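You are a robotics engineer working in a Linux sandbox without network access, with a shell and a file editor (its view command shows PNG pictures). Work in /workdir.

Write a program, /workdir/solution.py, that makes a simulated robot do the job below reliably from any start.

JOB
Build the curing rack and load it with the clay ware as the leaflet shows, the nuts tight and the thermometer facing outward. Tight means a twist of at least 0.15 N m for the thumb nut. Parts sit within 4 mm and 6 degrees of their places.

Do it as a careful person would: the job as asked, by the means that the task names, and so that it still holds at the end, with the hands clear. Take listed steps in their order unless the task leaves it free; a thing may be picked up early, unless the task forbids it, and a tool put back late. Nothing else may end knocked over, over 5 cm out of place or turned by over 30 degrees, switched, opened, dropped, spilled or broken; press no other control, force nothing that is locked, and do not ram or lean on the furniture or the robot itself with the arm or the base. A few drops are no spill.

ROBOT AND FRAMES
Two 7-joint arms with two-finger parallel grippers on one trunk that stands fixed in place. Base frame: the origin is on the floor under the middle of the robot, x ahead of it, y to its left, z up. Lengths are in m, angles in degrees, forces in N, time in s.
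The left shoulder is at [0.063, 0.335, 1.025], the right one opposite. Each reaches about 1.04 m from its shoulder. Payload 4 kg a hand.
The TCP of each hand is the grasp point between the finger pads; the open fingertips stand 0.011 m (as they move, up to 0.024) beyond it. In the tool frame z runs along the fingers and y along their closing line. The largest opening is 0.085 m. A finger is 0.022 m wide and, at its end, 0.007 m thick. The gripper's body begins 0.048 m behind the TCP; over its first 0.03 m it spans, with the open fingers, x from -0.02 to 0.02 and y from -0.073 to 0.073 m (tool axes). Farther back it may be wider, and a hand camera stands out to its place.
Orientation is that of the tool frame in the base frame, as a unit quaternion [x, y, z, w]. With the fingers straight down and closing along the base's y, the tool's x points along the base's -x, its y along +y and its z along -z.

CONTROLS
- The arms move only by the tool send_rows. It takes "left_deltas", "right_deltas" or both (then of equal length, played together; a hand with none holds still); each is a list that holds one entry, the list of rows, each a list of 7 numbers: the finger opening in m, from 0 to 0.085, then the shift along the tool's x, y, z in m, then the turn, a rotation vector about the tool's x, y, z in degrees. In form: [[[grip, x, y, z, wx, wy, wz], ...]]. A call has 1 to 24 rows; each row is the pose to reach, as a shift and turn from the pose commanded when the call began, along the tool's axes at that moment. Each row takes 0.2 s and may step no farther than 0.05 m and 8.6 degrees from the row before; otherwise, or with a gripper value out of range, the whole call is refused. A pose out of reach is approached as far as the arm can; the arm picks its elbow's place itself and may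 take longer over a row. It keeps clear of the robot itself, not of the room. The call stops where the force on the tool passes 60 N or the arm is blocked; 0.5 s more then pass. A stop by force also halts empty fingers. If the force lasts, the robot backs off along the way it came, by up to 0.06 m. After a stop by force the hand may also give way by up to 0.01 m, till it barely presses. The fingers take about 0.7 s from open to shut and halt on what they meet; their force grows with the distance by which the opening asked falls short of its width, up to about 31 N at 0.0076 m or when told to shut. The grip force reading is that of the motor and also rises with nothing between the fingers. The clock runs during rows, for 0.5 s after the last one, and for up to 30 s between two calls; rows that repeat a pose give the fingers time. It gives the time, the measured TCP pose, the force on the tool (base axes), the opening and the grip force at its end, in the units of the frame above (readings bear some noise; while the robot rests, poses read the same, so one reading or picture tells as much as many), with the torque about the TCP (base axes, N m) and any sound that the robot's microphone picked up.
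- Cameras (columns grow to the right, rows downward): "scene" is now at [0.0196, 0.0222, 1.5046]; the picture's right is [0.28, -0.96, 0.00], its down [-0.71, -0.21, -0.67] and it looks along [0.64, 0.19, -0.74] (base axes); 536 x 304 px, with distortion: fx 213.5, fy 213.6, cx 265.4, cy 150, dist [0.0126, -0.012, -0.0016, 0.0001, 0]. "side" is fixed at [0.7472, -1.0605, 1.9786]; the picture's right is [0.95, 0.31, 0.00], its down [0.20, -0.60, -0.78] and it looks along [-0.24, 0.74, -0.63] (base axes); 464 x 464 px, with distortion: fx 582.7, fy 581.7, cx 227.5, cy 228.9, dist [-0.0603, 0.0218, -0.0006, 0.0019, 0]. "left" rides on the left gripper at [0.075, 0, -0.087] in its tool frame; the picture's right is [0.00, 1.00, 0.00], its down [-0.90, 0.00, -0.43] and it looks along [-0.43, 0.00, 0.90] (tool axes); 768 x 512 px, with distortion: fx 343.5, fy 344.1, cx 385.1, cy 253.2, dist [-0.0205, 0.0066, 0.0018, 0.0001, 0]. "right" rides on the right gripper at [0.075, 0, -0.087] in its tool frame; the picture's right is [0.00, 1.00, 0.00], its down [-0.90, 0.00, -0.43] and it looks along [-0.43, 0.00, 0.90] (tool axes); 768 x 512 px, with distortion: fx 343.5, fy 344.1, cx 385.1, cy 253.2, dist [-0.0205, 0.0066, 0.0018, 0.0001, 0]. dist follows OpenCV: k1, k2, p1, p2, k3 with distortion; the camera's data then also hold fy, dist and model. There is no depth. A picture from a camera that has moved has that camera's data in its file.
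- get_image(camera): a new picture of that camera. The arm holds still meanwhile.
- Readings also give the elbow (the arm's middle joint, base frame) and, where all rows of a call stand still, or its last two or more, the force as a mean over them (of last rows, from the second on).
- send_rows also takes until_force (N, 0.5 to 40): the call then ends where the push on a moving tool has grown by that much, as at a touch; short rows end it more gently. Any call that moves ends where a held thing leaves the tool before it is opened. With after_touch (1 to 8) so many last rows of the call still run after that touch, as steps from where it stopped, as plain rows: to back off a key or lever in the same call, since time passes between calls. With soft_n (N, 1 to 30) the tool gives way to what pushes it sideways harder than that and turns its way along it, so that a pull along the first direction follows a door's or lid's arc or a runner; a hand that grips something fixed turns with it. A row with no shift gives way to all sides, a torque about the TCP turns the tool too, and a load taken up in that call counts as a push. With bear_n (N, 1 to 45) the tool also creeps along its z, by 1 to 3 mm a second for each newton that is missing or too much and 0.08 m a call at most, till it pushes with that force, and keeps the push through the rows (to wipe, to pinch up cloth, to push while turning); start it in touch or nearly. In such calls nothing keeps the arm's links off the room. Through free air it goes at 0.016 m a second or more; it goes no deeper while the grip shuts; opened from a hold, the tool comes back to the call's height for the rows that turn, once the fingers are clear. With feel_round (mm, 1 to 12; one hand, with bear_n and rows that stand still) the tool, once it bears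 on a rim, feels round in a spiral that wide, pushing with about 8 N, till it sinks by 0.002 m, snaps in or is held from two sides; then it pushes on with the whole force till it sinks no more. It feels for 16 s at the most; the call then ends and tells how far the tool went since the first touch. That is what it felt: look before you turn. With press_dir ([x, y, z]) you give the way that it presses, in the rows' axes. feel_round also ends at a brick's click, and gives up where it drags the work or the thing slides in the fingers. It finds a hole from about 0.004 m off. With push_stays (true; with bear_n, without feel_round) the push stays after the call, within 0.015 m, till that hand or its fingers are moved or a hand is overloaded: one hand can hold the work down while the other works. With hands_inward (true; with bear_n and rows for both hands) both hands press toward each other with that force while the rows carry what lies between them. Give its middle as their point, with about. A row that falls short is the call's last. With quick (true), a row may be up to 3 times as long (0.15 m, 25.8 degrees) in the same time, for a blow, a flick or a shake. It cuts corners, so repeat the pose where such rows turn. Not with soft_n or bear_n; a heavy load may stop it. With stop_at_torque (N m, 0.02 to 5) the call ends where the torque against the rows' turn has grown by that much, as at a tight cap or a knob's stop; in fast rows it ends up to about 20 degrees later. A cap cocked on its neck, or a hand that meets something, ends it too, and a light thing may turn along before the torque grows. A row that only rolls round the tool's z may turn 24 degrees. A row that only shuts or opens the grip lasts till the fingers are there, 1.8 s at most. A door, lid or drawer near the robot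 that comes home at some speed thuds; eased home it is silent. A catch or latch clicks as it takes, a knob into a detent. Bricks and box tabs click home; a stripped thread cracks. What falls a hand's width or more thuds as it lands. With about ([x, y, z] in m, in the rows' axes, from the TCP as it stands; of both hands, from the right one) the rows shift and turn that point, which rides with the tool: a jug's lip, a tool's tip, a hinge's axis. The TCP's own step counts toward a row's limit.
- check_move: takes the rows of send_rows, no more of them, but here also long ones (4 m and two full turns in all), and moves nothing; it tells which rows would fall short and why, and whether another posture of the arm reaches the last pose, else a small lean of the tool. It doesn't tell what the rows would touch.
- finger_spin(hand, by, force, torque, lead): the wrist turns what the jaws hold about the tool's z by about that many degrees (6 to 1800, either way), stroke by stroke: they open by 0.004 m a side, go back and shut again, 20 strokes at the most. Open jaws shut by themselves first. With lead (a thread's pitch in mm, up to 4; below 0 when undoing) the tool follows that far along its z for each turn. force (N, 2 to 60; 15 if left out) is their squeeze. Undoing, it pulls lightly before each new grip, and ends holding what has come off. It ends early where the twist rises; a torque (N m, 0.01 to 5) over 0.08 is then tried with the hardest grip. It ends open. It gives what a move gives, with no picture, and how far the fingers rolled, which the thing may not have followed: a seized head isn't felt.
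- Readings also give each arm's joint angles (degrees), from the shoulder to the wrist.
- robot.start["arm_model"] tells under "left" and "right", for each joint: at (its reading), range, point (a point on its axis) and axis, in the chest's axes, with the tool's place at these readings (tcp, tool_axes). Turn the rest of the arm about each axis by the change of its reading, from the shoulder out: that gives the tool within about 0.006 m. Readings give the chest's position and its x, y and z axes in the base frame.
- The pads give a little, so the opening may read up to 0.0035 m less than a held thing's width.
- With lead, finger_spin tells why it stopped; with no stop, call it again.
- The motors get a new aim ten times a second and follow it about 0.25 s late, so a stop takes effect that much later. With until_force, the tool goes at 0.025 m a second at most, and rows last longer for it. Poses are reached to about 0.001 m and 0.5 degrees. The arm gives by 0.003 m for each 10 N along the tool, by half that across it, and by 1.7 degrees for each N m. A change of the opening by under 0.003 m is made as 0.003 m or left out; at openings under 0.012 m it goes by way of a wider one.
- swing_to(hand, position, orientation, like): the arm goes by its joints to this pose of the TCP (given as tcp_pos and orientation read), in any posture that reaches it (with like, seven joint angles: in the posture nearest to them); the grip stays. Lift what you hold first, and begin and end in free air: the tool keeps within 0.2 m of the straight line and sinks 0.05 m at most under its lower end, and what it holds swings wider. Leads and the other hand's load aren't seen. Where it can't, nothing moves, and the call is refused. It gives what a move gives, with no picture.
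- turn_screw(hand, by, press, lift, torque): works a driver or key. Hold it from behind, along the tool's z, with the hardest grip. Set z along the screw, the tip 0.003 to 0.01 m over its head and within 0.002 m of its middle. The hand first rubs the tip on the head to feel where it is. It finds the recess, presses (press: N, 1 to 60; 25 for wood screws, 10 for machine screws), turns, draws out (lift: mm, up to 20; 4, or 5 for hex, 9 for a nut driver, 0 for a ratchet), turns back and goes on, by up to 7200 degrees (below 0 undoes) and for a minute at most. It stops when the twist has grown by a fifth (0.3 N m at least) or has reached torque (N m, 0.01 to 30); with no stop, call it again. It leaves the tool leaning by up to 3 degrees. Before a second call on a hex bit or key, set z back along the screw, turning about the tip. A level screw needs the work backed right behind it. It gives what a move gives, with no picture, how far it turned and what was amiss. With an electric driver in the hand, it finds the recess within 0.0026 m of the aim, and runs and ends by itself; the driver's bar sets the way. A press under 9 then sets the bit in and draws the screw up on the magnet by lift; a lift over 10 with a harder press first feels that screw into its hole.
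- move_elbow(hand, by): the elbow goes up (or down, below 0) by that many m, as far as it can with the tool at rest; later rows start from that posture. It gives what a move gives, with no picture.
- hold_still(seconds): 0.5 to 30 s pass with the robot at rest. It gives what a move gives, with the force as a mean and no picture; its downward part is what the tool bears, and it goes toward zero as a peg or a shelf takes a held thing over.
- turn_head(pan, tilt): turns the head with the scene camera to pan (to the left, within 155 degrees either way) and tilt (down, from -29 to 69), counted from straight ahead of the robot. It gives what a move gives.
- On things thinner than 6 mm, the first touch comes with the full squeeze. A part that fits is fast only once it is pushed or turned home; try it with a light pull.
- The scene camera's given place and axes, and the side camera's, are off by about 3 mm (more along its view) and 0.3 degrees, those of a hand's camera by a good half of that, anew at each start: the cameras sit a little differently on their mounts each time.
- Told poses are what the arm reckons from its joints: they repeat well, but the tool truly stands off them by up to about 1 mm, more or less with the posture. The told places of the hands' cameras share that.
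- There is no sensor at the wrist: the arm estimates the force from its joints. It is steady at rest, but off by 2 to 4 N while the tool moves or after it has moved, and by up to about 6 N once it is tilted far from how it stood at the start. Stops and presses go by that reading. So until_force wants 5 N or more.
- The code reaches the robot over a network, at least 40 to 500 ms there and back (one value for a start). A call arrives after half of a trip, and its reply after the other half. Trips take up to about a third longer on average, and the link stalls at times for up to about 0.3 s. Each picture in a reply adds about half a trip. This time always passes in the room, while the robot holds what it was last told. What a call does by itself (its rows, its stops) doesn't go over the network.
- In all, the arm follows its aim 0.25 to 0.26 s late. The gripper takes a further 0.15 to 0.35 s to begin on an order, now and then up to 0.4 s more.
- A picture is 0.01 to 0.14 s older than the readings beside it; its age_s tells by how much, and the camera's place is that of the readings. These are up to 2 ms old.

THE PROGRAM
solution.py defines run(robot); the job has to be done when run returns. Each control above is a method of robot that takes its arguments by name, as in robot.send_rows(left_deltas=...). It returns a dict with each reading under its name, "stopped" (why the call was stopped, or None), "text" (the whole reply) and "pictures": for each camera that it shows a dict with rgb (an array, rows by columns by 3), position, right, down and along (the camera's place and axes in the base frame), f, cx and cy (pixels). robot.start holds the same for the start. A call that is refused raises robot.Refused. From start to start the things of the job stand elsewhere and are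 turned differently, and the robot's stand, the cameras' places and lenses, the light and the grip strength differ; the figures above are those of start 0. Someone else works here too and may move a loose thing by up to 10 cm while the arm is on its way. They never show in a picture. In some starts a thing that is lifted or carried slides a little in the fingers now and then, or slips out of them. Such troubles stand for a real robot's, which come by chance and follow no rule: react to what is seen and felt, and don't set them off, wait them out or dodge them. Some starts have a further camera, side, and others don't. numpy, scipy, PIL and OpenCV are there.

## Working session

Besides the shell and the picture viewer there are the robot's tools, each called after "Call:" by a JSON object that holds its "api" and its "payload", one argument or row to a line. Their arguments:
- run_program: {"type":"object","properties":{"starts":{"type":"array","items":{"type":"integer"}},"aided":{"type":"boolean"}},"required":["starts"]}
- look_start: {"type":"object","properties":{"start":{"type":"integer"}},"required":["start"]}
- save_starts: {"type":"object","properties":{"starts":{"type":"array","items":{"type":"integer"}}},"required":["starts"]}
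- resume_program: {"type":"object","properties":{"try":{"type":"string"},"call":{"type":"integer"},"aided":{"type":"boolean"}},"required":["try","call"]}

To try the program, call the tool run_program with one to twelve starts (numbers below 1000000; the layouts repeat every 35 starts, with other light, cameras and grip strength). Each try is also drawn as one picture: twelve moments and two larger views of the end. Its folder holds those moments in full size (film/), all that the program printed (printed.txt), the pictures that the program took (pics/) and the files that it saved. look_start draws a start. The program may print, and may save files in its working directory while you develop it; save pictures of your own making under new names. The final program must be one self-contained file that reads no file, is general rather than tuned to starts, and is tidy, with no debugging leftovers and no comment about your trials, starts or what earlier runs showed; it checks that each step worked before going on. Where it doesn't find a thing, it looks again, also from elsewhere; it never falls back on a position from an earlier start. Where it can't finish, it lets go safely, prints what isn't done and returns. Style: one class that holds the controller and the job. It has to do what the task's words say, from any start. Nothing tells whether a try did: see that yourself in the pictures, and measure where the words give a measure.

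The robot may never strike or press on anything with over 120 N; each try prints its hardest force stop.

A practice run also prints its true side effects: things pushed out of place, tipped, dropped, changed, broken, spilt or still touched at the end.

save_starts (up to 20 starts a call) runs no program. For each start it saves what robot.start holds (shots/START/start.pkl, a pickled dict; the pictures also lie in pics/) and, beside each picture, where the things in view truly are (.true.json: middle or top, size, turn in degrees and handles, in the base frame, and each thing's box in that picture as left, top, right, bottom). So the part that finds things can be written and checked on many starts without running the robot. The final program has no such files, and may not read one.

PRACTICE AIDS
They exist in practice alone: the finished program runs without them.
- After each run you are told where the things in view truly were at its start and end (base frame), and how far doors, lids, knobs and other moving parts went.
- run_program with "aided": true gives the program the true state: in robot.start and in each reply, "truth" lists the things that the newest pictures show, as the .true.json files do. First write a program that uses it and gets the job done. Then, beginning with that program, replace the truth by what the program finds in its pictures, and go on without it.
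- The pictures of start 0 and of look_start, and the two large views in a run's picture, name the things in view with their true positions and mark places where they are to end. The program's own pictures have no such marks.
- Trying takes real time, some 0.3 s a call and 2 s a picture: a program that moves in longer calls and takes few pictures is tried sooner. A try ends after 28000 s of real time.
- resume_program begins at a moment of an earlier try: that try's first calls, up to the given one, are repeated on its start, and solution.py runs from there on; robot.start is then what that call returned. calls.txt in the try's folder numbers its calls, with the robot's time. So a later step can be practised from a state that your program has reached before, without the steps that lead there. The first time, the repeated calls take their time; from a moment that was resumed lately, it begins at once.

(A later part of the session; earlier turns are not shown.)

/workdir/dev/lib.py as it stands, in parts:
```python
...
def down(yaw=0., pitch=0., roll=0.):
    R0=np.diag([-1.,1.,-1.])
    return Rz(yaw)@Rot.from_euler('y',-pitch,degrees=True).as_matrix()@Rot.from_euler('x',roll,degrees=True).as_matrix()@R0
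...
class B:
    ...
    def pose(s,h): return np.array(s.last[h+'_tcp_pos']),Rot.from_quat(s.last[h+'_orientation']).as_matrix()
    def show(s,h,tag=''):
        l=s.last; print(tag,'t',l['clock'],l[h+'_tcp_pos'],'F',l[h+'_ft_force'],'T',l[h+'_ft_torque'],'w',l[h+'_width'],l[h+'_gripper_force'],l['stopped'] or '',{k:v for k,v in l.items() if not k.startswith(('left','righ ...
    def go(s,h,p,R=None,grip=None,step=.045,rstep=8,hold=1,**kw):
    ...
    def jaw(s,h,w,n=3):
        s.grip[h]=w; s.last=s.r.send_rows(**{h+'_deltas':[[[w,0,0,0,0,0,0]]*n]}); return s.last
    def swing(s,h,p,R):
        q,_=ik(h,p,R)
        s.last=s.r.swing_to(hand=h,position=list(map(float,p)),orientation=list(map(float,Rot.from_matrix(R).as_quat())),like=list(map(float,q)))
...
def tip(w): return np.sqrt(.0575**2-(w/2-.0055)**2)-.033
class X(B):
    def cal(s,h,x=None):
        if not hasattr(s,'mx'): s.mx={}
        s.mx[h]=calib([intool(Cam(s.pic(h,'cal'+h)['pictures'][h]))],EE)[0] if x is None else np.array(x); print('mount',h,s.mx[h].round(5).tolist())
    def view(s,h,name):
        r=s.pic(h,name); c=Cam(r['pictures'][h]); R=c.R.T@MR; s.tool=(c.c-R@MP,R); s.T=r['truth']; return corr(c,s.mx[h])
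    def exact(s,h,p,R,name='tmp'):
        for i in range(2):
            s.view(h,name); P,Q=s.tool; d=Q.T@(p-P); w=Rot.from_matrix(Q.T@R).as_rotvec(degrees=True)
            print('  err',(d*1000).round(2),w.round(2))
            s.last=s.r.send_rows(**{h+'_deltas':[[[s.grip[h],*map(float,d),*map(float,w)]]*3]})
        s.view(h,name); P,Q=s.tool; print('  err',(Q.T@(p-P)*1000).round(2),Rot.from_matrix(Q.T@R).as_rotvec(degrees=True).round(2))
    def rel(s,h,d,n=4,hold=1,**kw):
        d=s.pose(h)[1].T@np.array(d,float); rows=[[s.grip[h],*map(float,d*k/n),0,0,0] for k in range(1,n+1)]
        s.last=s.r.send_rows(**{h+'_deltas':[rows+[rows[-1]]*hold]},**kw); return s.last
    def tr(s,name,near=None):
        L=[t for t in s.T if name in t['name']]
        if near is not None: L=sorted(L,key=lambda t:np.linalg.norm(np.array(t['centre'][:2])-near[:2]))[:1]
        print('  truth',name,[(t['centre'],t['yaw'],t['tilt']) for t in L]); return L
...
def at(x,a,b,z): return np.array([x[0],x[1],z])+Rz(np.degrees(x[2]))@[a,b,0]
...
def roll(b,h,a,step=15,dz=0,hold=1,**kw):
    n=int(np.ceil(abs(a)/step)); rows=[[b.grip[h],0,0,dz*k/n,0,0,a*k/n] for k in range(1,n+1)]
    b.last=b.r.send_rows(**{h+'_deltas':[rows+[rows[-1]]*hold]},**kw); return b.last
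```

Call:
{"api": "resume_program", "payload": {
  "try": "013_start3",
  "call": 157,
  "aided": true
}}

```text
start 3: the program ran to its end; ended at 315 s after 17 calls; force stops 0; side effects: cure nut0 is still touched; picture: runs/014_start3/film.png
truly, at the start (base frame, m): blue oven pan middle [0.47, 0.042, 0.929], turned -91.0 degrees; upper deck middle [0.595, 0.342, 0.941], turned 0.0 degrees; square post middle [0.48, 0.467, 0.979], turned -90.0 degrees; square post middle [0.55, 0.467, 0.979], turned -90.0 degrees; square post middle [0.62, 0.467, 0.979], turned -90.0 degrees; square post middle [0.69, 0.467, 0.979], turned -90.0 degrees; little clay pot middle [0.462, -0.215, 0.955], turned -164.0 degrees; clay beaker middle [0.495, -0.342, 0.951], turned -90.0 degrees; little clay pot middle [0.599, -0.248, 0.955], turned -90.0 degrees; clay beaker middle [0.582, -0.347, 0.951], turned 9.0 degrees; little clay pot middle [0.703, -0.248, 0.955], turned -90.0 degrees; clay beaker middle [0.728, -0.336, 0.951], turned 167.0 degrees; oven thermometer middle [0.73, -0.408, 0.958], turned -90.0 degrees; thumb nut middle [0.485, -0.413, 0.932], turned -90.0 degrees; thumb nut middle [0.543, -0.413, 0.932], turned -90.0 degrees; thumb nut middle [0.601, -0.413, 0.932], turned -90.0 degrees
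truly, at the end (base frame, m): blue oven pan middle [0.468, 0.041, 0.929], turned -90.0 degrees; upper deck middle [0.468, 0.041, 1.03], turned -90.0 degrees; square post middle [0.531, -0.091, 0.973], turned -90.0 degrees; square post middle [0.53, 0.173, 0.973], turned -90.0 degrees; square post middle [0.405, -0.091, 0.973], turned -92.0 degrees; square post middle [0.404, 0.173, 0.973], turned -90.0 degrees; little clay pot middle [0.469, 0.123, 0.949], turned -163.0 degrees; clay beaker middle [0.495, -0.342, 0.951], turned -90.0 degrees; little clay pot middle [0.468, 0.04, 0.949], turned -19.0 degrees; clay beaker middle [0.582, -0.347, 0.951], turned 9.0 degrees; little clay pot middle [0.469, -0.041, 0.952], turned -18.0 degrees; clay beaker middle [0.728, -0.336, 0.951], turned 167.0 degrees; oven thermometer middle [0.73, -0.408, 0.958], turned -90.0 degrees; thumb nut middle [0.405, -0.091, 1.03], turned -110.0 degrees; thumb nut middle [0.543, -0.413, 0.932], turned -90.0 degrees; thumb nut middle [0.601, -0.413, 0.932], turned -90.0 degrees
mount left [-0.00052, 0.00061, 0.00243, -0.00075, 6e-05, -0.00229]
mount right [0.00189, 0.00046, 0.00026, 0.00061, -0.00088, -0.00024]
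[32.3, 14.6, -3.0, 75.9, 0.7, 89.5, 154.6]
  err [ 0.68 -0.37 10.57] [ 0.03 -0.09  0.26]
  err [-0.59  0.36  0.01] [ 0.02 -0.06 -0.23]
  err [ 0.27 -0.32 -0.25] [ 0.04 -0.11 -0.23]
  truth nut [([0.406, -0.092, 1.037], -170.0, 0)]
  truth post [([0.405, -0.092, 0.973], -90.0, 0)]
over t 297.2 [0.4053, -0.0915, 1.0559] F [-1.9, -1.9, -1.3] T [0.32, -0.11, -0.07] w 0.0261 25.4  
touch t 300.1 [0.4052, -0.0911, 1.0499] F [-1.5, -1.7, 0.2] T [0.28, -0.07, -0.07] w 0.0261 26.1 stopped in row 9 (right hand): the force on the tool changed by as much as was asked; the commanded pose now lies on the row's line, as far along as the tool got 
  truth nut [([0.406, -0.092, 1.03], -170.0, 0)]
{"right joints allow a turn about the tool's z of": [360.0, -20.0]}
roll t 303.9 [0.4054, -0.0908, 1.0495] F [-2.2, -0.1, 5.5] T [-0.12, -0.05, -0.11] w 0.0261 25.8  
  truth nut [([0.405, -0.092, 1.03], 90.0, 1)]
  truth post [([0.405, -0.092, 0.973], -91.0, 1)]
[41.5, 15.6, 9.3, 87.6, -2.5, 77.0, 58.3] [ 0.4059 -0.0901  1.0492]
roll t 308.8 [0.406, -0.0913, 1.0491] F [-1.4, -0.4, 4.2] T [-0.03, -0.17, -0.01] w 0.0261 26.0  
  truth nut [([0.405, -0.092, 1.03], -10.0, 0)]
  truth post [([0.405, -0.092, 0.973], -92.0, 0)]
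[51.9, 15.8, 23.3, 88.3, -6.3, 76.9, -38.0] [ 0.4065 -0.0906  1.0489]
roll t 312.6 [0.4055, -0.0915, 1.0489] F [-1.1, -1.3, 4.6] T [0.11, 0.08, -0.06] w 0.0261 26.0  
  truth nut [([0.405, -0.091, 1.03], -110.0, 0)]
  truth post [([0.405, -0.091, 0.973], -92.0, 0)]
[63.5, 17.5, 39.5, 88.6, -11.0, 77.9, -132.9] [ 0.4055 -0.0908  1.0488]
pull t 314.4 [0.4054, -0.0915, 1.0489] F [-0.8, -1.0, 1.4] T [0.13, 0.01, -0.04] w 0.0261 25.6  
  truth nut [([0.405, -0.091, 1.03], -110.0, 0)]
  truth post [([0.405, -0.091, 0.973], -92.0, 0)]
```

```bash
cd /workdir; cat dev/lib.py > solution.py; cat >> solution.py <<'E'
def run(robot):
    b=X(robot); h='right'; b.grip[h]=0
    b.cal('left',[-0.00052, 0.00061, 0.00243, -0.00075, 6e-05, -0.00229]); b.cal('right',[0.00189, 0.00046, 0.00026, 0.00061, -0.00088, -0.00024])
    x=np.array([.468,.0408,np.radians(-89.9)])
    g=at(x,.132,-.063,1.027); R=down(10)
    b.swing(h,np.r_[g[:2],1.12],R); print(b.last['right_joint angles'])
    b.go(h,g+[0,0,.04],R); b.exact(h,g+[0,0,.003+tip(.026)+.002],R,'nover')
    b.rel(h,[0,0,-.014],12,until_force=6); b.show(h,'touch'); b.view(h,'ntouch'); b.tr('nut',g)
    roll(b,h,300,20,bear_n=5,stop_at_torque=.3); b.show(h,'roll'); b.view(h,f'nroll'); b.tr('nut',g); b.tr('post',g); print(b.last['right_joint angles'],b.tool[0])
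    b.rel(h,[0,0,.006],3,2); b.show(h,'pull'); b.view(h,'npull'); b.tr('nut',g); b.tr('post',g); b.tr('deck')
    b.rel(h,[0,0,-.005],3,2); b.show(h,'back')
    for k in range(2):
        b.jaw(h,.036,1); roll(b,h,-300,22); b.show(h,'unroll'); b.view(h,f'nun{k}'); b.tr('nut',g); b.jaw(h,0,1); b.show(h,'shut')
        roll(b,h,300,20,bear_n=5,stop_at_torque=.2); b.show(h,'roll'); b.view(h,f'nroll{k}'); b.tr('nut',g); b.tr('post',g); print(b.last['right_joint angles'],b.tool[0])
        if b.last['stopped']: return
    b.jaw(h,.036,1); roll(b,h,-220,22)
    for k in range(2):
        b.last=robot.finger_spin(hand=h,by=720,force=15,torque=.2,lead=1); b.show(h,'spin'); b.view(h,f'nspin{k}'); b.tr('nut',g); b.tr('post',g); b.tr('pan'); print(b.last['right_joint angles'],b.tool[0])
        if b.last['stopped']: return
E
```

```text
(no output)
```

Call:
{"api": "resume_program", "payload": {
  "try": "013_start3",
  "call": 157,
  "aided": true
}}

```text
start 3: the program ran to its end; ended at 467 s after 32 calls; force stops 0; side effects: none; picture: runs/015_start3/film.png
truly, at the start (base frame, m): blue oven pan middle [0.47, 0.042, 0.929], turned -91.0 degrees; upper deck middle [0.595, 0.342, 0.941], turned 0.0 degrees; square post middle [0.48, 0.467, 0.979], turned -90.0 degrees; square post middle [0.55, 0.467, 0.979], turned -90.0 degrees; square post middle [0.62, 0.467, 0.979], turned -90.0 degrees; square post middle [0.69, 0.467, 0.979], turned -90.0 degrees; little clay pot middle [0.462, -0.215, 0.955], turned -164.0 degrees; clay beaker middle [0.495, -0.342, 0.951], turned -90.0 degrees; little clay pot middle [0.599, -0.248, 0.955], turned -90.0 degrees; clay beaker middle [0.582, -0.347, 0.951], turned 9.0 degrees; little clay pot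 middle [0.703, -0.248, 0.955], turned -90.0 degrees; clay beaker middle [0.728, -0.336, 0.951], turned 167.0 degrees; oven thermometer middle [0.73, -0.408, 0.958], turned -90.0 degrees; thumb nut middle [0.485, -0.413, 0.932], turned -90.0 degrees; thumb nut middle [0.543, -0.413, 0.932], turned -90.0 degrees; thumb nut middle [0.601, -0.413, 0.932], turned -90.0 degrees
truly, at the end (base frame, m): blue oven pan middle [0.468, 0.041, 0.929], turned -90.0 degrees; upper deck middle [0.468, 0.039, 1.03], turned -89.0 degrees; square post middle [0.531, -0.091, 0.973], turned -90.0 degrees; square post middle [0.53, 0.173, 0.973], turned -90.0 degrees; square post middle [0.405, -0.092, 0.973], turned -92.0 degrees; square post middle [0.404, 0.172, 0.973], turned -90.0 degrees; little clay pot middle [0.469, 0.123, 0.949], turned -163.0 degrees; clay beaker middle [0.495, -0.342, 0.951], turned -90.0 degrees; little clay pot middle [0.468, 0.04, 0.949], turned -19.0 degrees; clay beaker middle [0.582, -0.347, 0.951], turned 9.0 degrees; little clay pot middle [0.469, -0.041, 0.952], turned -18.0 degrees; clay beaker middle [0.728, -0.336, 0.951], turned 167.0 degrees; oven thermometer middle [0.73, -0.408, 0.958], turned -90.0 degrees; thumb nut middle [0.405, -0.092, 1.024], turned 175.0 degrees; thumb nut middle [0.543, -0.413, 0.932], turned -90.0 degrees; thumb nut middle [0.601, -0.413, 0.932], turned -90.0 degrees
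nded pose now lies on the row's line, as far along as the tool got 
  truth nut [([0.405, -0.092, 1.03], -170.0, 0)]
roll t 309.2 [0.4053, -0.0919, 1.049] F [-2.1, -0.1, 4.1] T [-0.11, 0.0, 0.02] w 0.0261 26.0  
  truth nut [([0.405, -0.091, 1.03], -110.0, 0)]
  truth post [([0.405, -0.092, 0.973], -92.0, 0)]
[63.4, 17.2, 39.3, 88.9, -11.0, 77.5, -133.0] [ 0.4057 -0.091   1.0486]
pull t 311.2 [0.405, -0.0915, 1.0508] F [-0.9, 0.7, -6.1] T [-0.11, -0.03, 0.03] w 0.0261 25.8  
  truth nut [([0.405, -0.091, 1.031], -110.0, 0)]
  truth post [([0.405, -0.091, 0.975], -92.0, 0)]
  truth deck [([0.468, 0.041, 1.031], -90.0, 0)]
back t 313.2 [0.4053, -0.0919, 1.0489] F [-2.3, -0.2, 1.8] T [-0.11, 0.05, -0.03] w 0.0261 25.8  
unroll t 319.9 [0.4048, -0.0921, 1.0472] F [0.0, -0.3, -0.8] T [0.12, 0.04, -0.02] w 0.036 0.0  
  truth nut [([0.405, -0.091, 1.03], -110.0, 0)]
shut t 321.5 [0.4048, -0.0919, 1.0475] F [-0.2, 0.2, -0.5] T [0.18, 0.0, -0.02] w 0.0261 26.1  
roll t 330.1 [0.4048, -0.0924, 1.045] F [-1.6, -0.4, 4.9] T [0.12, -0.09, -0.04] w 0.0261 25.8  
  truth nut [([0.405, -0.092, 1.029], -49.0, 0)]
  truth post [([0.405, -0.092, 0.973], -92.0, 0)]
[25.4, 16.3, -12.4, 87.9, 3.8, 76.1, -148.1] [ 0.4054 -0.0916  1.0447]
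unroll t 337.8 [0.4049, -0.0925, 1.0425] F [-0.4, -1.1, 0.4] T [0.25, 0.02, -0.08] w 0.0357 0.2  
  truth nut [([0.405, -0.092, 1.029], -49.0, 0)]
shut t 339.4 [0.4049, -0.0923, 1.0429] F [-0.2, -0.8, 0.6] T [0.29, 0.02, -0.07] w 0.0261 25.9  
roll t 349.1 [0.4055, -0.0918, 1.0412] F [-2.0, -1.6, 5.8] T [0.2, -0.02, -0.02] w 0.0255 25.8  
  truth nut [([0.405, -0.092, 1.028], 12.0, 0)]
  truth post [([0.405, -0.092, 0.973], -92.0, 0)]
[24.7, 16.6, -13.2, 88.3, 4.1, 75.5, -148.3] [ 0.4062 -0.0909  1.0406]
spin t 405.0 [0.4055, -0.0906, 1.0403] F [-2.5, 0.1, -1.7] T [0.09, -0.34, -0.09] w 0.0384 0.1  {'fingers rolled': 720.0, 'strokes': 5}
  truth nut [([0.405, -0.092, 1.026], 13.0, 0)]
  truth post [([0.405, -0.092, 0.973], -92.0, 0)]
  truth pan [([0.468, 0.041, 0.929], -90.0, 0)]
[29.7, 16.3, -6.6, 88.4, 2.0, 75.5, -106.5] [ 0.4059 -0.0898  1.0401]
spin t 466.8 [0.4058, -0.0912, 1.0407] F [-0.4, -0.7, -0.3] T [0.18, 0.0, -0.07] w 0.0381 0.0 the twist at the wrist rose to the torque asked for {'fingers rolled': 527.0, 'strokes': 6}
  truth nut [([0.405, -0.092, 1.024], 175.0, 0)]
  truth post [([0.405, -0.092, 0.973], -92.0, 0)]
  truth pan [([0.468, 0.041, 0.929], -90.0, 0)]
[27.7, 16.4, -9.1, 88.3, 2.7, 75.5, -56.6] [ 0.4065 -0.0905  1.0403]
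```

```bash
cd /workdir; cat runs/015_start3/printed.txt | cut -c1-330
```

```text
mount left [-0.00052, 0.00061, 0.00243, -0.00075, 6e-05, -0.00229]
mount right [0.00189, 0.00046, 0.00026, 0.00061, -0.00088, -0.00024]
[32.3, 14.6, -3.0, 75.9, 0.7, 89.5, 154.6]
  err [ 0.75 -0.24  9.76] [ 0.01 -0.1   0.27]
  err [-0.72 -0.3   0.36] [-0.01 -0.1  -0.25]
  err [ 0.74  0.   -0.24] [-0.07  0.13  0.05]
touch t 300.2 [0.405, -0.0916, 1.0499] F [-1.4, -0.6, -0.2] T [0.16, -0.07, -0.06] w 0.0261 25.9 stopped in row 10 (right hand): the force on the tool changed by as much as was asked; the commanded pose now lies on the row's line, as far along as the tool got 
  truth nut [([0.405, -0.092, 1.03], -170.0, 0)]
roll t 309.2 [0.4053, -0.0919, 1.049] F [-2.1, -0.1, 4.1] T [-0.11, 0.0, 0.02] w 0.0261 26.0  
  truth nut [([0.405, -0.091, 1.03], -110.0, 0)]
  truth post [([0.405, -0.092, 0.973], -92.0, 0)]
[63.4, 17.2, 39.3, 88.9, -11.0, 77.5, -133.0] [ 0.4057 -0.091   1.0486]
pull t 311.2 [0.405, -0.0915, 1.0508] F [-0.9, 0.7, -6.1] T [-0.11, -0.03, 0.03] w 0.0261 25.8  
  truth nut [([0.405, -0.091, 1.031], -110.0, 0)]
  truth post [([0.405, -0.091, 0.975], -92.0, 0)]
  truth deck [([0.468, 0.041, 1.031], -90.0, 0)]
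back t 313.2 [0.4053, -0.0919, 1.0489] F [-2.3, -0.2, 1.8] T [-0.11, 0.05, -0.03] w 0.0261 25.8  
unroll t 319.9 [0.4048, -0.0921, 1.0472] F [0.0, -0.3, -0.8] T [0.12, 0.04, -0.02] w 0.036 0.0  
  truth nut [([0.405, -0.091, 1.03], -110.0, 0)]
shut t 321.5 [0.4048, -0.0919, 1.0475] F [-0.2, 0.2, -0.5] T [0.18, 0.0, -0.02] w 0.0261 26.1  
roll t 330.1 [0.4048, -0.0924, 1.045] F [-1.6, -0.4, 4.9] T [0.12, -0.09, -0.04] w 0.0261 25.8  
  truth nut [([0.405, -0.092, 1.029], -49.0, 0)]
  truth post [([0.405, -0.092, 0.973], -92.0, 0)]
[25.4, 16.3, -12.4, 87.9, 3.8, 76.1, -148.1] [ 0.4054 -0.0916  1.0447]
unroll t 337.8 [0.4049, -0.0925, 1.0425] F [-0.4, -1.1, 0.4] T [0.25, 0.02, -0.08] w 0.0357 0.2  
  truth nut [([0.405, -0.092, 1.029], -49.0, 0)]
shut t 339.4 [0.4049, -0.0923, 1.0429] F [-0.2, -0.8, 0.6] T [0.29, 0.02, -0.07] w 0.0261 25.9  
roll t 349.1 [0.4055, -0.0918, 1.0412] F [-2.0, -1.6, 5.8] T [0.2, -0.02, -0.02] w 0.0255 25.8  
  truth nut [([0.405, -0.092, 1.028], 12.0, 0)]
  truth post [([0.405, -0.092, 0.973], -92.0, 0)]
[24.7, 16.6, -13.2, 88.3, 4.1, 75.5, -148.3] [ 0.4062 -0.0909  1.0406]
spin t 405.0 [0.4055, -0.0906, 1.0403] F [-2.5, 0.1, -1.7] T [0.09, -0.34, -0.09] w 0.0384 0.1  {'fingers rolled': 720.0, 'strokes': 5}
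  truth nut [([0.405, -0.092, 1.026], 13.0, 0)]
  truth post [([0.405, -0.092, 0.973], -92.0, 0)]
  truth pan [([0.468, 0.041, 0.929], -90.0, 0)]
[29.7, 16.3, -6.6, 88.4, 2.0, 75.5, -106.5] [ 0.4059 -0.0898  1.0401]
spin t 466.8 [0.4058, -0.0912, 1.0407] F [-0.4, -0.7, -0.3] T [0.18, 0.0, -0.07] w 0.0381 0.0 the twist at the wrist rose to the torque asked for {'fingers rolled': 527.0, 'strokes': 6}
  truth nut [([0.405, -0.092, 1.024], 175.0, 0)]
  truth post [([0.405, -0.092, 0.973], -92.0, 0)]
  truth pan [([0.468, 0.041, 0.929], -90.0, 0)]
[27.7, 16.4, -9.1, 88.3, 2.7, 75.5, -56.6] [ 0.4065 -0.0905  1.0403]
```

```bash
cd /workdir; cat dev/lib.py > solution.py; cat >> solution.py <<'E'
def run(robot):
    b=X(robot); h='right'; b.grip[h]=0
    b.cal('left',[-0.00052, 0.00061, 0.00243, -0.00075, 6e-05, -0.00229]); b.cal('right',[0.00189, 0.00046, 0.00026, 0.00061, -0.00088, -0.00024])
    x=np.array([.468,.0408,np.radians(-89.9)])
    g=at(x,.132,-.063,1.027); R=down(10)
    b.swing(h,np.r_[g[:2],1.12],R); print(b.last['right_joint angles'])
    b.go(h,g+[0,0,.04],R); b.go(h,g+[0,0,.003+tip(.026)+.002],R)
    b.rel(h,[0,0,-.014],12,until_force=6); b.show(h,'touch')
    roll(b,h,300,20,bear_n=5,stop_at_torque=.3); b.show(h,'roll')
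    def send(rows,**kw): b.last=robot.send_rows(right_deltas=[[list(map(float,r)) for r in rows]],**kw)
    for k in range(8):
        P,Q=b.pose(h); d=Q.T@(np.r_[g[:2],1.0435]-P); a=-300
        n=14; send([[.036,0,0,0,0,0,0]]+[[.036,*d*min(1,j/3),0,0,a*j/n] for j in range(1,n+1)]+[[.036,*d,0,0,a],[0,*d,0,0,a]]); b.show(h,'shut'); print(b.last['right_joint angles'])
        roll(b,h,300,23,dz=.0008,stop_at_torque=.12); b.show(h,'roll'); print(b.last['right_joint angles'])
        if b.last['stopped']: break
    b.view(h,'nstop'); b.tr('nut',g); b.tr('post',g); b.tr('pan'); b.tr('deck')
    b.jaw(h,.036,1); b.show(h,'open'); roll(b,h,-90); b.show(h,'back'); b.view(h,'n0'); b.tr('nut',g); b.jaw(h,0,1); b.show(h,'shut')
    for k in range(14):
        roll(b,h,6,3,hold=2); b.show(h,f'turn {6*k+6}')
        if k%2: b.view(h,'n1'); b.tr('nut',g); b.tr('pan')
    b.jaw(h,.036,1); b.show(h,'open'); b.view(h,'n2'); b.tr('nut',g); b.tr('post',g); b.tr('pan'); b.tr('deck')
E
```

```text
(no output)
```

Call:
{"api": "resume_program", "payload": {
  "try": "013_start3",
  "call": 157,
  "aided": true
}}

```text
start 3: the program ran to its end; ended at 348 s after 35 calls; force stops 0; side effects: none; picture: runs/016_start3/film.png
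truly, at the start (base frame, m): blue oven pan middle [0.47, 0.042, 0.929], turned -91.0 degrees; upper deck middle [0.595, 0.342, 0.941], turned 0.0 degrees; square post middle [0.48, 0.467, 0.979], turned -90.0 degrees; square post middle [0.55, 0.467, 0.979], turned -90.0 degrees; square post middle [0.62, 0.467, 0.979], turned -90.0 degrees; square post middle [0.69, 0.467, 0.979], turned -90.0 degrees; little clay pot middle [0.462, -0.215, 0.955], turned -164.0 degrees; clay beaker middle [0.495, -0.342, 0.951], turned -90.0 degrees; little clay pot middle [0.599, -0.248, 0.955], turned -90.0 degrees; clay beaker middle [0.582, -0.347, 0.951], turned 9.0 degrees; little clay pot middle [0.703, -0.248, 0.955], turned -90.0 degrees; clay beaker middle [0.728, -0.336, 0.951], turned 167.0 degrees; oven thermometer middle [0.73, -0.408, 0.958], turned -90.0 degrees; thumb nut middle [0.485, -0.413, 0.932], turned -90.0 degrees; thumb nut middle [0.543, -0.413, 0.932], turned -90.0 degrees; thumb nut middle [0.601, -0.413, 0.932], turned -90.0 degrees
truly, at the end (base frame, m): blue oven pan middle [0.468, 0.041, 0.929], turned -90.0 degrees; upper deck middle [0.467, 0.04, 1.03], turned -90.0 degrees; square post middle [0.531, -0.091, 0.973], turned -90.0 degrees; square post middle [0.53, 0.173, 0.973], turned -90.0 degrees; square post middle [0.405, -0.092, 0.973], turned -92.0 degrees; square post middle [0.404, 0.172, 0.973], turned -90.0 degrees; little clay pot middle [0.469, 0.123, 0.949], turned -163.0 degrees; clay beaker middle [0.495, -0.342, 0.951], turned -90.0 degrees; little clay pot middle [0.468, 0.04, 0.949], turned -19.0 degrees; clay beaker middle [0.582, -0.347, 0.951], turned 9.0 degrees; little clay pot middle [0.469, -0.041, 0.952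], turned -18.0 degrees; clay beaker middle [0.728, -0.336, 0.951], turned 167.0 degrees; oven thermometer middle [0.73, -0.408, 0.958], turned -90.0 degrees; thumb nut middle [0.405, -0.092, 1.029], turned 67.0 degrees; thumb nut middle [0.543, -0.413, 0.932], turned -90.0 degrees; thumb nut middle [0.601, -0.413, 0.932], turned -90.0 degrees
0.405, -0.092, 1.029], 151.0, 0)]
shut t 323.5 [0.4052, -0.091, 1.041] F [-1.0, -1.3, -1.3] T [0.27, -0.1, -0.07] w 0.0255 25.8  
turn 6 t 325.0 [0.4053, -0.0908, 1.041] F [-1.7, -2.6, -0.2] T [0.32, -0.05, -0.06] w 0.0255 25.9  
turn 12 t 326.5 [0.4054, -0.0908, 1.041] F [-0.8, -1.8, 1.4] T [0.3, 0.02, -0.11] w 0.0255 25.6  
  truth nut [([0.405, -0.091, 1.029], 139.0, 0)]
  truth pan [([0.468, 0.041, 0.929], -90.0, 0)]
turn 18 t 328.2 [0.4054, -0.0908, 1.0409] F [-0.8, -1.7, 1.2] T [0.3, 0.03, -0.02] w 0.0255 25.3  
turn 24 t 329.7 [0.4054, -0.0908, 1.0409] F [-0.9, -1.8, -0.5] T [0.27, 0.08, 0.07] w 0.0255 25.8  
  truth nut [([0.405, -0.091, 1.029], 127.0, 0)]
  truth pan [([0.468, 0.041, 0.929], -90.0, 0)]
turn 30 t 331.6 [0.4054, -0.0908, 1.0409] F [-0.6, -1.2, 0.2] T [0.09, 0.07, -0.11] w 0.0255 26.0  
turn 36 t 333.1 [0.4054, -0.0908, 1.0409] F [-1.0, -1.1, -0.2] T [0.14, 0.05, -0.07] w 0.0255 25.7  
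  truth nut [([0.405, -0.092, 1.029], 115.0, 0)]
  truth pan [([0.468, 0.041, 0.929], -90.0, 0)]
turn 42 t 334.9 [0.4055, -0.0908, 1.0408] F [-1.5, -0.7, -0.3] T [0.09, -0.06, -0.11] w 0.0255 25.8  
turn 48 t 336.3 [0.4055, -0.0907, 1.0408] F [-0.9, 0.1, -0.4] T [-0.08, -0.04, 0.0] w 0.0255 24.9  
  truth nut [([0.405, -0.092, 1.029], 103.0, 0)]
  truth pan [([0.468, 0.041, 0.929], -90.0, 0)]
turn 54 t 338.1 [0.4055, -0.0908, 1.0408] F [-0.6, -0.5, 0.4] T [0.16, -0.04, -0.06] w 0.0255 25.9  
turn 60 t 339.6 [0.4055, -0.0907, 1.0408] F [-0.8, -0.3, -0.6] T [0.16, -0.07, -0.09] w 0.0255 25.6  
  truth nut [([0.405, -0.092, 1.029], 91.0, 0)]
  truth pan [([0.468, 0.041, 0.929], -90.0, 0)]
turn 66 t 341.4 [0.4055, -0.0907, 1.0407] F [-0.4, -0.7, -0.4] T [0.2, 0.02, 0.04] w 0.0255 25.5  
turn 72 t 342.9 [0.4056, -0.0907, 1.0407] F [-0.8, -1.6, -1.9] T [0.28, -0.06, 0.05] w 0.0255 25.8  
  truth nut [([0.405, -0.092, 1.029], 79.0, 0)]
  truth pan [([0.468, 0.041, 0.929], -90.0, 0)]
turn 78 t 344.7 [0.4056, -0.0907, 1.0407] F [-0.6, -1.3, -2.0] T [0.26, -0.03, -0.04] w 0.0255 26.0  
turn 84 t 346.2 [0.4056, -0.0907, 1.0406] F [0.1, -0.5, -0.5] T [0.18, 0.01, -0.06] w 0.0255 26.3  
  truth nut [([0.405, -0.092, 1.029], 67.0, 0)]
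  truth pan [([0.468, 0.041, 0.929], -90.0, 0)]
open t 347.8 [0.4056, -0.0907, 1.0406] F [-0.2, -0.6, -1.0] T [0.18, 0.0, -0.09] w 0.0369 0.0  
  truth nut [([0.405, -0.092, 1.029], 67.0, 0)]
  truth post [([0.405, -0.092, 0.973], -92.0, 0)]
  truth pan [([0.468, 0.041, 0.929], -90.0, 0)]
  truth deck [([0.467, 0.04, 1.03], -90.0, 0)]
```

```bash
cd /workdir; cat runs/016_start3/printed.txt | cut -c1-200
```

```text
mount left [-0.00052, 0.00061, 0.00243, -0.00075, 6e-05, -0.00229]
mount right [0.00189, 0.00046, 0.00026, 0.00061, -0.00088, -0.00024]
[32.3, 14.6, -3.0, 75.9, 0.7, 89.5, 154.6]
touch t 297.6 [0.4049, -0.0915, 1.0501] F [-0.5, -1.1, 1.6] T [0.31, -0.09, -0.12] w 0.0261 25.3 stopped in row 9 (right hand): the force on the tool changed by as much as was asked; the commanded pos
roll t 307.4 [0.4054, -0.0916, 1.0491] F [-0.9, -1.6, 4.6] T [0.19, -0.07, -0.07] w 0.0261 25.6  
shut t 314.7 [0.4051, -0.0908, 1.0409] F [-2.5, 0.3, 0.1] T [0.14, -0.19, -0.09] w 0.0255 25.3  
[-11.5, 41.8, -87.6, 87.1, 41.7, 90.5, 114.8]
roll t 318.0 [0.4051, -0.0903, 1.0404] F [-1.7, 0.2, 0.4] T [0.11, -0.29, 0.06] w 0.0255 25.8 stopped in row 5 (right hand): the torque grew by the amount asked; the commanded pose is now the measured
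[9.2, 19.5, -35.4, 87.7, 11.5, 76.4, 45.2]
  truth nut [([0.404, -0.092, 1.029], 151.0, 0)]
  truth post [([0.405, -0.092, 0.973], -92.0, 0)]
  truth pan [([0.468, 0.041, 0.929], -90.0, 0)]
  truth deck [([0.467, 0.04, 1.03], -90.0, 0)]
open t 319.7 [0.405, -0.0907, 1.0403] F [-2.6, -0.7, 0.2] T [0.15, -0.32, 0.07] w 0.0369 0.1  
back t 321.9 [0.405, -0.0911, 1.0407] F [-1.3, -1.5, -1.9] T [0.37, -0.08, -0.08] w 0.0369 0.0  
  truth nut [([0.405, -0.092, 1.029], 151.0, 0)]
shut t 323.5 [0.4052, -0.091, 1.041] F [-1.0, -1.3, -1.3] T [0.27, -0.1, -0.07] w 0.0255 25.8  
turn 6 t 325.0 [0.4053, -0.0908, 1.041] F [-1.7, -2.6, -0.2] T [0.32, -0.05, -0.06] w 0.0255 25.9  
turn 12 t 326.5 [0.4054, -0.0908, 1.041] F [-0.8, -1.8, 1.4] T [0.3, 0.02, -0.11] w 0.0255 25.6  
  truth nut [([0.405, -0.091, 1.029], 139.0, 0)]
  truth pan [([0.468, 0.041, 0.929], -90.0, 0)]
turn 18 t 328.2 [0.4054, -0.0908, 1.0409] F [-0.8, -1.7, 1.2] T [0.3, 0.03, -0.02] w 0.0255 25.3  
turn 24 t 329.7 [0.4054, -0.0908, 1.0409] F [-0.9, -1.8, -0.5] T [0.27, 0.08, 0.07] w 0.0255 25.8  
  truth nut [([0.405, -0.091, 1.029], 127.0, 0)]
  truth pan [([0.468, 0.041, 0.929], -90.0, 0)]
turn 30 t 331.6 [0.4054, -0.0908, 1.0409] F [-0.6, -1.2, 0.2] T [0.09, 0.07, -0.11] w 0.0255 26.0  
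turn 36 t 333.1 [0.4054, -0.0908, 1.0409] F [-1.0, -1.1, -0.2] T [0.14, 0.05, -0.07] w 0.0255 25.7  
  truth nut [([0.405, -0.092, 1.029], 115.0, 0)]
  truth pan [([0.468, 0.041, 0.929], -90.0, 0)]
turn 42 t 334.9 [0.4055, -0.0908, 1.0408] F [-1.5, -0.7, -0.3] T [0.09, -0.06, -0.11] w 0.0255 25.8  
turn 48 t 336.3 [0.4055, -0.0907, 1.0408] F [-0.9, 0.1, -0.4] T [-0.08, -0.04, 0.0] w 0.0255 24.9  
  truth nut [([0.405, -0.092, 1.029], 103.0, 0)]
  truth pan [([0.468, 0.041, 0.929], -90.0, 0)]
turn 54 t 338.1 [0.4055, -0.0908, 1.0408] F [-0.6, -0.5, 0.4] T [0.16, -0.04, -0.06] w 0.0255 25.9  
turn 60 t 339.6 [0.4055, -0.0907, 1.0408] F [-0.8, -0.3, -0.6] T [0.16, -0.07, -0.09] w 0.0255 25.6  
  truth nut [([0.405, -0.092, 1.029], 91.0, 0)]
  truth pan [([0.468, 0.041, 0.929], -90.0, 0)]
turn 66 t 341.4 [0.4055, -0.0907, 1.0407] F [-0.4, -0.7, -0.4] T [0.2, 0.02, 0.04] w 0.0255 25.5  
turn 72 t 342.9 [0.4056, -0.0907, 1.0407] F [-0.8, -1.6, -1.9] T [0.28, -0.06, 0.05] w 0.0255 25.8  
  truth nut [([0.405, -0.092, 1.029], 79.0, 0)]
  truth pan [([0.468, 0.041, 0.929], -90.0, 0)]
turn 78 t 344.7 [0.4056, -0.0907, 1.0407] F [-0.6, -1.3, -2.0] T [0.26, -0.03, -0.04] w 0.0255 26.0  
turn 84 t 346.2 [0.4056, -0.0907, 1.0406] F [0.1, -0.5, -0.5] T [0.18, 0.01, -0.06] w 0.0255 26.3  
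  truth nut [([0.405, -0.092, 1.029], 67.0, 0)]
  truth pan [([0.468, 0.041, 0.929], -90.0, 0)]
open t 347.8 [0.4056, -0.0907, 1.0406] F [-0.2, -0.6, -1.0] T [0.18, 0.0, -0.09] w 0.0369 0.0  
  truth nut [([0.405, -0.092, 1.029], 67.0, 0)]
  truth post [([0.405, -0.092, 0.973], -92.0, 0)]
  truth pan [([0.468, 0.041, 0.929], -90.0, 0)]
  truth deck [([0.467, 0.04, 1.03], -90.0, 0)]
```

```bash
cd /workdir; cat dev/lib.py > solution.py; cat >> solution.py <<'E'
def run(robot):
    b=X(robot); h='right'; b.grip[h]=0
    b.cal('left',[-0.00052, 0.00061, 0.00243, -0.00075, 6e-05, -0.00229]); b.cal('right',[0.00189, 0.00046, 0.00026, 0.00061, -0.00088, -0.00024])
    x=np.array([.468,.0408,np.radians(-89.9)])
    g=at(x,.132,-.063,1.027); R=down(10)
    b.swing(h,np.r_[g[:2],1.12],R); print(b.last['right_joint angles'])
    b.go(h,g+[0,0,.04],R); b.go(h,g+[0,0,.003+tip(.026)+.002],R)
    b.rel(h,[0,0,-.014],12,until_force=6); b.show(h,'touch')
    roll(b,h,300,20,bear_n=5,stop_at_torque=.3); b.show(h,'roll'); print(b.last['text'][-200:])
    def send(rows,**kw): b.last=robot.send_rows(right_deltas=[[list(map(float,r)) for r in rows]],**kw)
    b.jaw(h,.036,1); b.show(h,'open')
    for k in range(6):
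        P,Q=b.pose(h); d=Q.T@(np.r_[g[:2],1.044]-P); a=-300
        n=14; send([[.036,0,0,0,0,0,0]]+[[.036,*d*min(1,j/3),0,0,a*j/n] for j in range(1,n+1)]+[[.036,*d,0,0,a],[0,*d,0,0,a]]); b.show(h,'shut'); print(b.last['right_joint angles'],b.last['right_elbow']); b.grip[h]=0
        if k==5: break
        roll(b,h,300,23,dz=.0008,stop_at_torque=.35); b.show(h,'roll'); print(b.last['right_joint angles'],b.last['right_elbow'])
    b.view(h,'nstop'); b.tr('nut',g); b.tr('post',g); b.tr('pan'); b.tr('deck')
    for k in range(2):
        roll(b,h,300 if k==0 else 200,13.1,dz=.0008,stop_at_torque=.22); b.show(h,'slow'); b.view(h,'n0'); b.tr('nut',g)
        st=b.last['stopped']
        b.jaw(h,.036,1); b.show(h,'open'); roll(b,h,-200 if not st else -90,20); b.jaw(h,0,1); b.show(h,'shut')
        if st: break
    b.view(h,'n0'); b.tr('nut',g)
    for k in range(10):
        roll(b,h,6,3,hold=2); b.show(h,f'turn {6*k+6}')
        if k%2: b.view(h,'n1'); b.tr('nut',g); b.tr('pan')
    b.jaw(h,.036,1); b.show(h,'open'); b.view(h,'n2'); b.tr('nut',g); b.tr('post',g); b.tr('pan'); b.tr('deck')
E
```

```text
(no output)
```

Call:
{"api": "resume_program", "payload": {
  "try": "013_start3",
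  "call": 157,
  "aided": true
}}

```text
start 3: the program ran to its end; ended at 420 s after 46 calls; force stops 0; side effects: none; picture: runs/017_start3/film.png
truly, at the start (base frame, m): blue oven pan middle [0.47, 0.042, 0.929], turned -91.0 degrees; upper deck middle [0.595, 0.342, 0.941], turned 0.0 degrees; square post middle [0.48, 0.467, 0.979], turned -90.0 degrees; square post middle [0.55, 0.467, 0.979], turned -90.0 degrees; square post middle [0.62, 0.467, 0.979], turned -90.0 degrees; square post middle [0.69, 0.467, 0.979], turned -90.0 degrees; little clay pot middle [0.462, -0.215, 0.955], turned -164.0 degrees; clay beaker middle [0.495, -0.342, 0.951], turned -90.0 degrees; little clay pot middle [0.599, -0.248, 0.955], turned -90.0 degrees; clay beaker middle [0.582, -0.347, 0.951], turned 9.0 degrees; little clay pot middle [0.703, -0.248, 0.955], turned -90.0 degrees; clay beaker middle [0.728, -0.336, 0.951], turned 167.0 degrees; oven thermometer middle [0.73, -0.408, 0.958], turned -90.0 degrees; thumb nut middle [0.485, -0.413, 0.932], turned -90.0 degrees; thumb nut middle [0.543, -0.413, 0.932], turned -90.0 degrees; thumb nut middle [0.601, -0.413, 0.932], turned -90.0 degrees
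truly, at the end (base frame, m): blue oven pan middle [0.468, 0.041, 0.929], turned -90.0 degrees; upper deck middle [0.468, 0.041, 1.03], turned -91.0 degrees; square post middle [0.531, -0.091, 0.973], turned -90.0 degrees; square post middle [0.53, 0.173, 0.973], turned -90.0 degrees; square post middle [0.405, -0.092, 0.973], turned -93.0 degrees; square post middle [0.404, 0.173, 0.973], turned -90.0 degrees; little clay pot middle [0.469, 0.123, 0.949], turned -163.0 degrees; clay beaker middle [0.495, -0.342, 0.951], turned -90.0 degrees; little clay pot middle [0.468, 0.04, 0.949], turned -19.0 degrees; clay beaker middle [0.582, -0.347, 0.951], turned 9.0 degrees; little clay pot middle [0.469, -0.041, 0.952], turned -18.0 degrees; clay beaker middle [0.728, -0.336, 0.951], turned 167.0 degrees; oven thermometer middle [0.73, -0.408, 0.958], turned -90.0 degrees; thumb nut middle [0.405, -0.092, 1.024], turned 169.0 degrees; thumb nut middle [0.543, -0.413, 0.932], turned -90.0 degrees; thumb nut middle [0.601, -0.413, 0.932], turned -90.0 degrees
, -0.092, 1.026], -108.0, 0)]
open t 388.0 [0.4056, -0.0911, 1.0429] F [-1.1, -0.7, -1.0] T [0.17, -0.13, -0.01] w 0.036 0.0  
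shut t 393.0 [0.4058, -0.0917, 1.0429] F [-3.7, -0.6, -1.3] T [0.27, -0.51, -0.04] w 0.0252 26.1  
slow t 395.3 [0.405, -0.091, 1.0428] F [-2.5, -1.0, -1.0] T [0.12, -0.21, -0.23] w 0.0252 26.0 stopped in row 8 (right hand): the torque grew by the amount asked; the commanded pose is now the measured one 
  truth nut [([0.405, -0.092, 1.025], 175.0, 0)]
open t 396.9 [0.405, -0.091, 1.0428] F [-1.7, -0.6, -0.7] T [0.06, -0.17, 0.0] w 0.0363 0.0  
shut t 400.4 [0.4054, -0.0907, 1.0426] F [-0.1, -0.6, -0.6] T [0.23, -0.17, -0.01] w 0.0252 25.1  
  truth nut [([0.405, -0.092, 1.024], 174.0, 0)]
turn 6 t 402.2 [0.4053, -0.0905, 1.043] F [-1.7, 1.4, -1.1] T [0.27, -0.1, 0.19] w 0.0252 25.8  
turn 12 t 403.7 [0.4054, -0.0909, 1.043] F [-2.3, -0.4, -1.8] T [0.13, -0.26, 0.18] w 0.0255 25.9  
  truth nut [([0.405, -0.092, 1.024], 170.0, 0)]
  truth pan [([0.468, 0.041, 0.929], -90.0, 0)]
turn 18 t 405.5 [0.4055, -0.0905, 1.0429] F [-1.2, -0.3, -0.3] T [0.23, -0.26, 0.16] w 0.0261 25.8  
turn 24 t 407.0 [0.4054, -0.0909, 1.0429] F [-0.9, -1.6, -0.1] T [0.24, -0.08, 0.1] w 0.0261 26.2  
  truth nut [([0.405, -0.092, 1.024], 170.0, 0)]
  truth pan [([0.468, 0.041, 0.929], -90.0, 0)]
turn 30 t 408.7 [0.4054, -0.0909, 1.0429] F [-0.6, -1.0, -0.9] T [0.24, -0.02, 0.03] w 0.0255 25.5  
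turn 36 t 410.2 [0.4054, -0.0909, 1.0428] F [-1.3, -0.5, -0.7] T [0.06, -0.17, 0.12] w 0.0252 25.7  
  truth nut [([0.405, -0.092, 1.024], 170.0, 0)]
  truth pan [([0.468, 0.041, 0.929], -90.0, 0)]
turn 42 t 412.1 [0.4053, -0.091, 1.0428] F [-2.0, -0.2, -0.2] T [0.09, -0.24, 0.16] w 0.0255 25.6  
turn 48 t 413.7 [0.4051, -0.0911, 1.0424] F [-1.2, -1.8, -0.1] T [0.28, -0.16, 0.06] w 0.0261 25.3  
  truth nut [([0.405, -0.092, 1.024], 169.0, 0)]
  truth pan [([0.468, 0.041, 0.929], -90.0, 0)]
turn 54 t 415.5 [0.405, -0.0911, 1.0422] F [-1.2, -1.7, -0.3] T [0.29, 0.03, 0.05] w 0.0261 25.6  
turn 60 t 417.7 [0.4052, -0.0909, 1.0419] F [-2.0, 0.3, -2.5] T [0.08, -0.18, 0.01] w 0.0255 25.3  
  truth nut [([0.405, -0.092, 1.025], 169.0, 0)]
  truth pan [([0.468, 0.041, 0.929], -90.0, 0)]
open t 420.1 [0.4052, -0.0912, 1.043] F [-1.4, -0.3, -1.0] T [0.08, -0.15, -0.1] w 0.0363 0.1  
  truth nut [([0.405, -0.092, 1.024], 169.0, 0)]
  truth post [([0.405, -0.092, 0.973], -93.0, 0)]
  truth pan [([0.468, 0.041, 0.929], -90.0, 0)]
  truth deck [([0.468, 0.041, 1.03], -91.0, 0)]
```

```bash
cd /workdir; cat runs/017_start3/printed.txt | cut -c1-200 | head -42
```

```text
mount left [-0.00052, 0.00061, 0.00243, -0.00075, 6e-05, -0.00229]
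mount right [0.00189, 0.00046, 0.00026, 0.00061, -0.00088, -0.00024]
[32.3, 14.6, -3.0, 75.9, 0.7, 89.5, 154.6]
touch t 297.6 [0.4049, -0.0915, 1.0501] F [-0.5, -1.1, 1.6] T [0.31, -0.09, -0.12] w 0.0261 25.3 stopped in row 9 (right hand): the force on the tool changed by as much as was asked; the commanded pos
roll t 307.4 [0.4054, -0.0916, 1.0491] F [-0.9, -1.6, 4.6] T [0.19, -0.07, -0.07] w 0.0261 25.6  
 joints allow a turn about the tool's z of: [90.0, -330.0]
chest position: [-0.0003, -0.0001, 1.0247]
chest axes: [[1.0, 0.0, 0.0001], [0.0, 1.0, 0.0], [-0.0001, 0.0, 1.0]]
head pan, tilt: [4.2, 46.6]
open t 309.1 [0.4053, -0.0916, 1.0492] F [-0.9, -0.9, -1.2] T [0.25, -0.03, -0.11] w 0.036 0.0  
shut t 315.6 [0.4049, -0.0911, 1.0412] F [-1.0, -1.7, -0.8] T [0.3, -0.08, 0.01] w 0.0255 25.6  
[-11.6, 41.7, -87.9, 87.4, 42.0, 90.4, 114.8] [0.327, -0.396, 1.343]
roll t 320.7 [0.4048, -0.0912, 1.0402] F [-2.1, -2.4, -0.5] T [0.02, -0.24, -0.07] w 0.0255 25.4  
[85.9, 39.2, 92.4, 90.4, -38.9, 91.1, -103.9] [0.0909, -0.0609, 1.347]
shut t 327.7 [0.4054, -0.0916, 1.0438] F [-0.7, -0.5, -1.1] T [0.21, -0.07, -0.09] w 0.0261 25.6  
[-11.5, 43.3, -90.1, 86.7, 43.3, 92.4, 113.2] [0.336, -0.3982, 1.335]
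roll t 334.2 [0.4053, -0.0911, 1.0429] F [-0.5, -1.5, -0.8] T [0.25, -0.02, -0.04] w 0.0261 25.7  
[85.2, 32.9, 83.9, 90.1, -32.7, 86.4, -110.4] [0.0909, -0.0979, 1.375]
shut t 341.6 [0.4054, -0.0915, 1.0454] F [-1.5, -0.4, 2.3] T [0.07, -0.04, -0.04] w 0.0261 25.5  
[-10.9, 36.1, -79.8, 86.5, 35.6, 86.8, 121.1] [0.2971, -0.3859, 1.3681]
roll t 346.9 [0.405, -0.0912, 1.0438] F [-1.3, -2.5, -2.1] T [0.34, 0.01, -0.12] w 0.0261 26.0  
[85.3, 32.8, 84.0, 90.0, -32.6, 86.5, -110.7] [0.09, -0.098, 1.3748]
shut t 353.6 [0.4053, -0.0912, 1.0437] F [-0.6, 0.2, -0.4] T [0.04, -0.01, 0.04] w 0.0261 25.7  
[-11.0, 36.1, -79.7, 86.9, 35.6, 86.4, 120.7] [0.296, -0.3869, 1.369]
roll t 359.6 [0.4051, -0.0911, 1.0424] F [-2.1, -1.1, -1.9] T [0.12, -0.29, -0.09] w 0.0261 25.5  
[85.3, 32.8, 83.8, 90.3, -32.5, 86.1, -110.5] [0.0901, -0.0991, 1.3749]
shut t 366.9 [0.4059, -0.0913, 1.0457] F [-1.9, 0.5, 0.7] T [-0.02, -0.16, -0.05] w 0.0261 25.4  
[-10.6, 36.1, -79.7, 86.4, 35.8, 87.0, 120.9] [0.297, -0.3851, 1.368]
roll t 372.2 [0.4054, -0.0917, 1.0441] F [-2.9, 1.0, -0.7] T [0.14, -0.21, -0.01] w 0.0261 25.4  
[85.0, 32.8, 83.9, 90.0, -32.7, 86.6, -110.4] [0.091, -0.099, 1.3751]
shut t 379.0 [0.4055, -0.091, 1.0435] F [-1.3, -1.7, 0.1] T [0.1, -0.08, 0.01] w 0.0261 25.7  
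[-10.7, 36.1, -79.6, 86.8, 35.8, 86.5, 120.9] [0.2963, -0.3859, 1.3692]
  truth nut [([0.405, -0.092, 1.025], -168.0, 0)]
  truth post [([0.405, -0.092, 0.973], -92.0, 0)]
  truth pan [([0.468, 0.041, 0.929], -90.0, 0)]
  truth deck [([0.468, 0.041, 1.03], -90.0, 0)]
slow t 385.6 [0.4053, -0.0912, 1.0429] F [-0.8, -0.9, -1.2] T [0.15, -0.07, -0.08] w 0.0261 25.9  
  truth nut [([0.405, -0.092, 1.026], -108.0, 0)]
open t 388.0 [0.4056, -0.0911, 1.0429] F [-1.1, -0.7, -1.0] T [0.17, -0.13, -0.01] w 0.036 0.0  
shut t 393.0 [0.4058, -0.0917, 1.0429] F [-3.7, -0.6, -1.3] T [0.27, -0.51, -0.04] w 0.0252 26.1  
slow t 395.3 [0.405, -0.091, 1.0428] F [-2.5, -1.0, -1.0] T [0.12, -0.21, -0.23] w 0.0252 26.0 stopped in row 8 (right hand): the torque grew by the amount asked; the commanded pose is now the measure
  truth nut [([0.405, -0.092, 1.025], 175.0, 0)]
```

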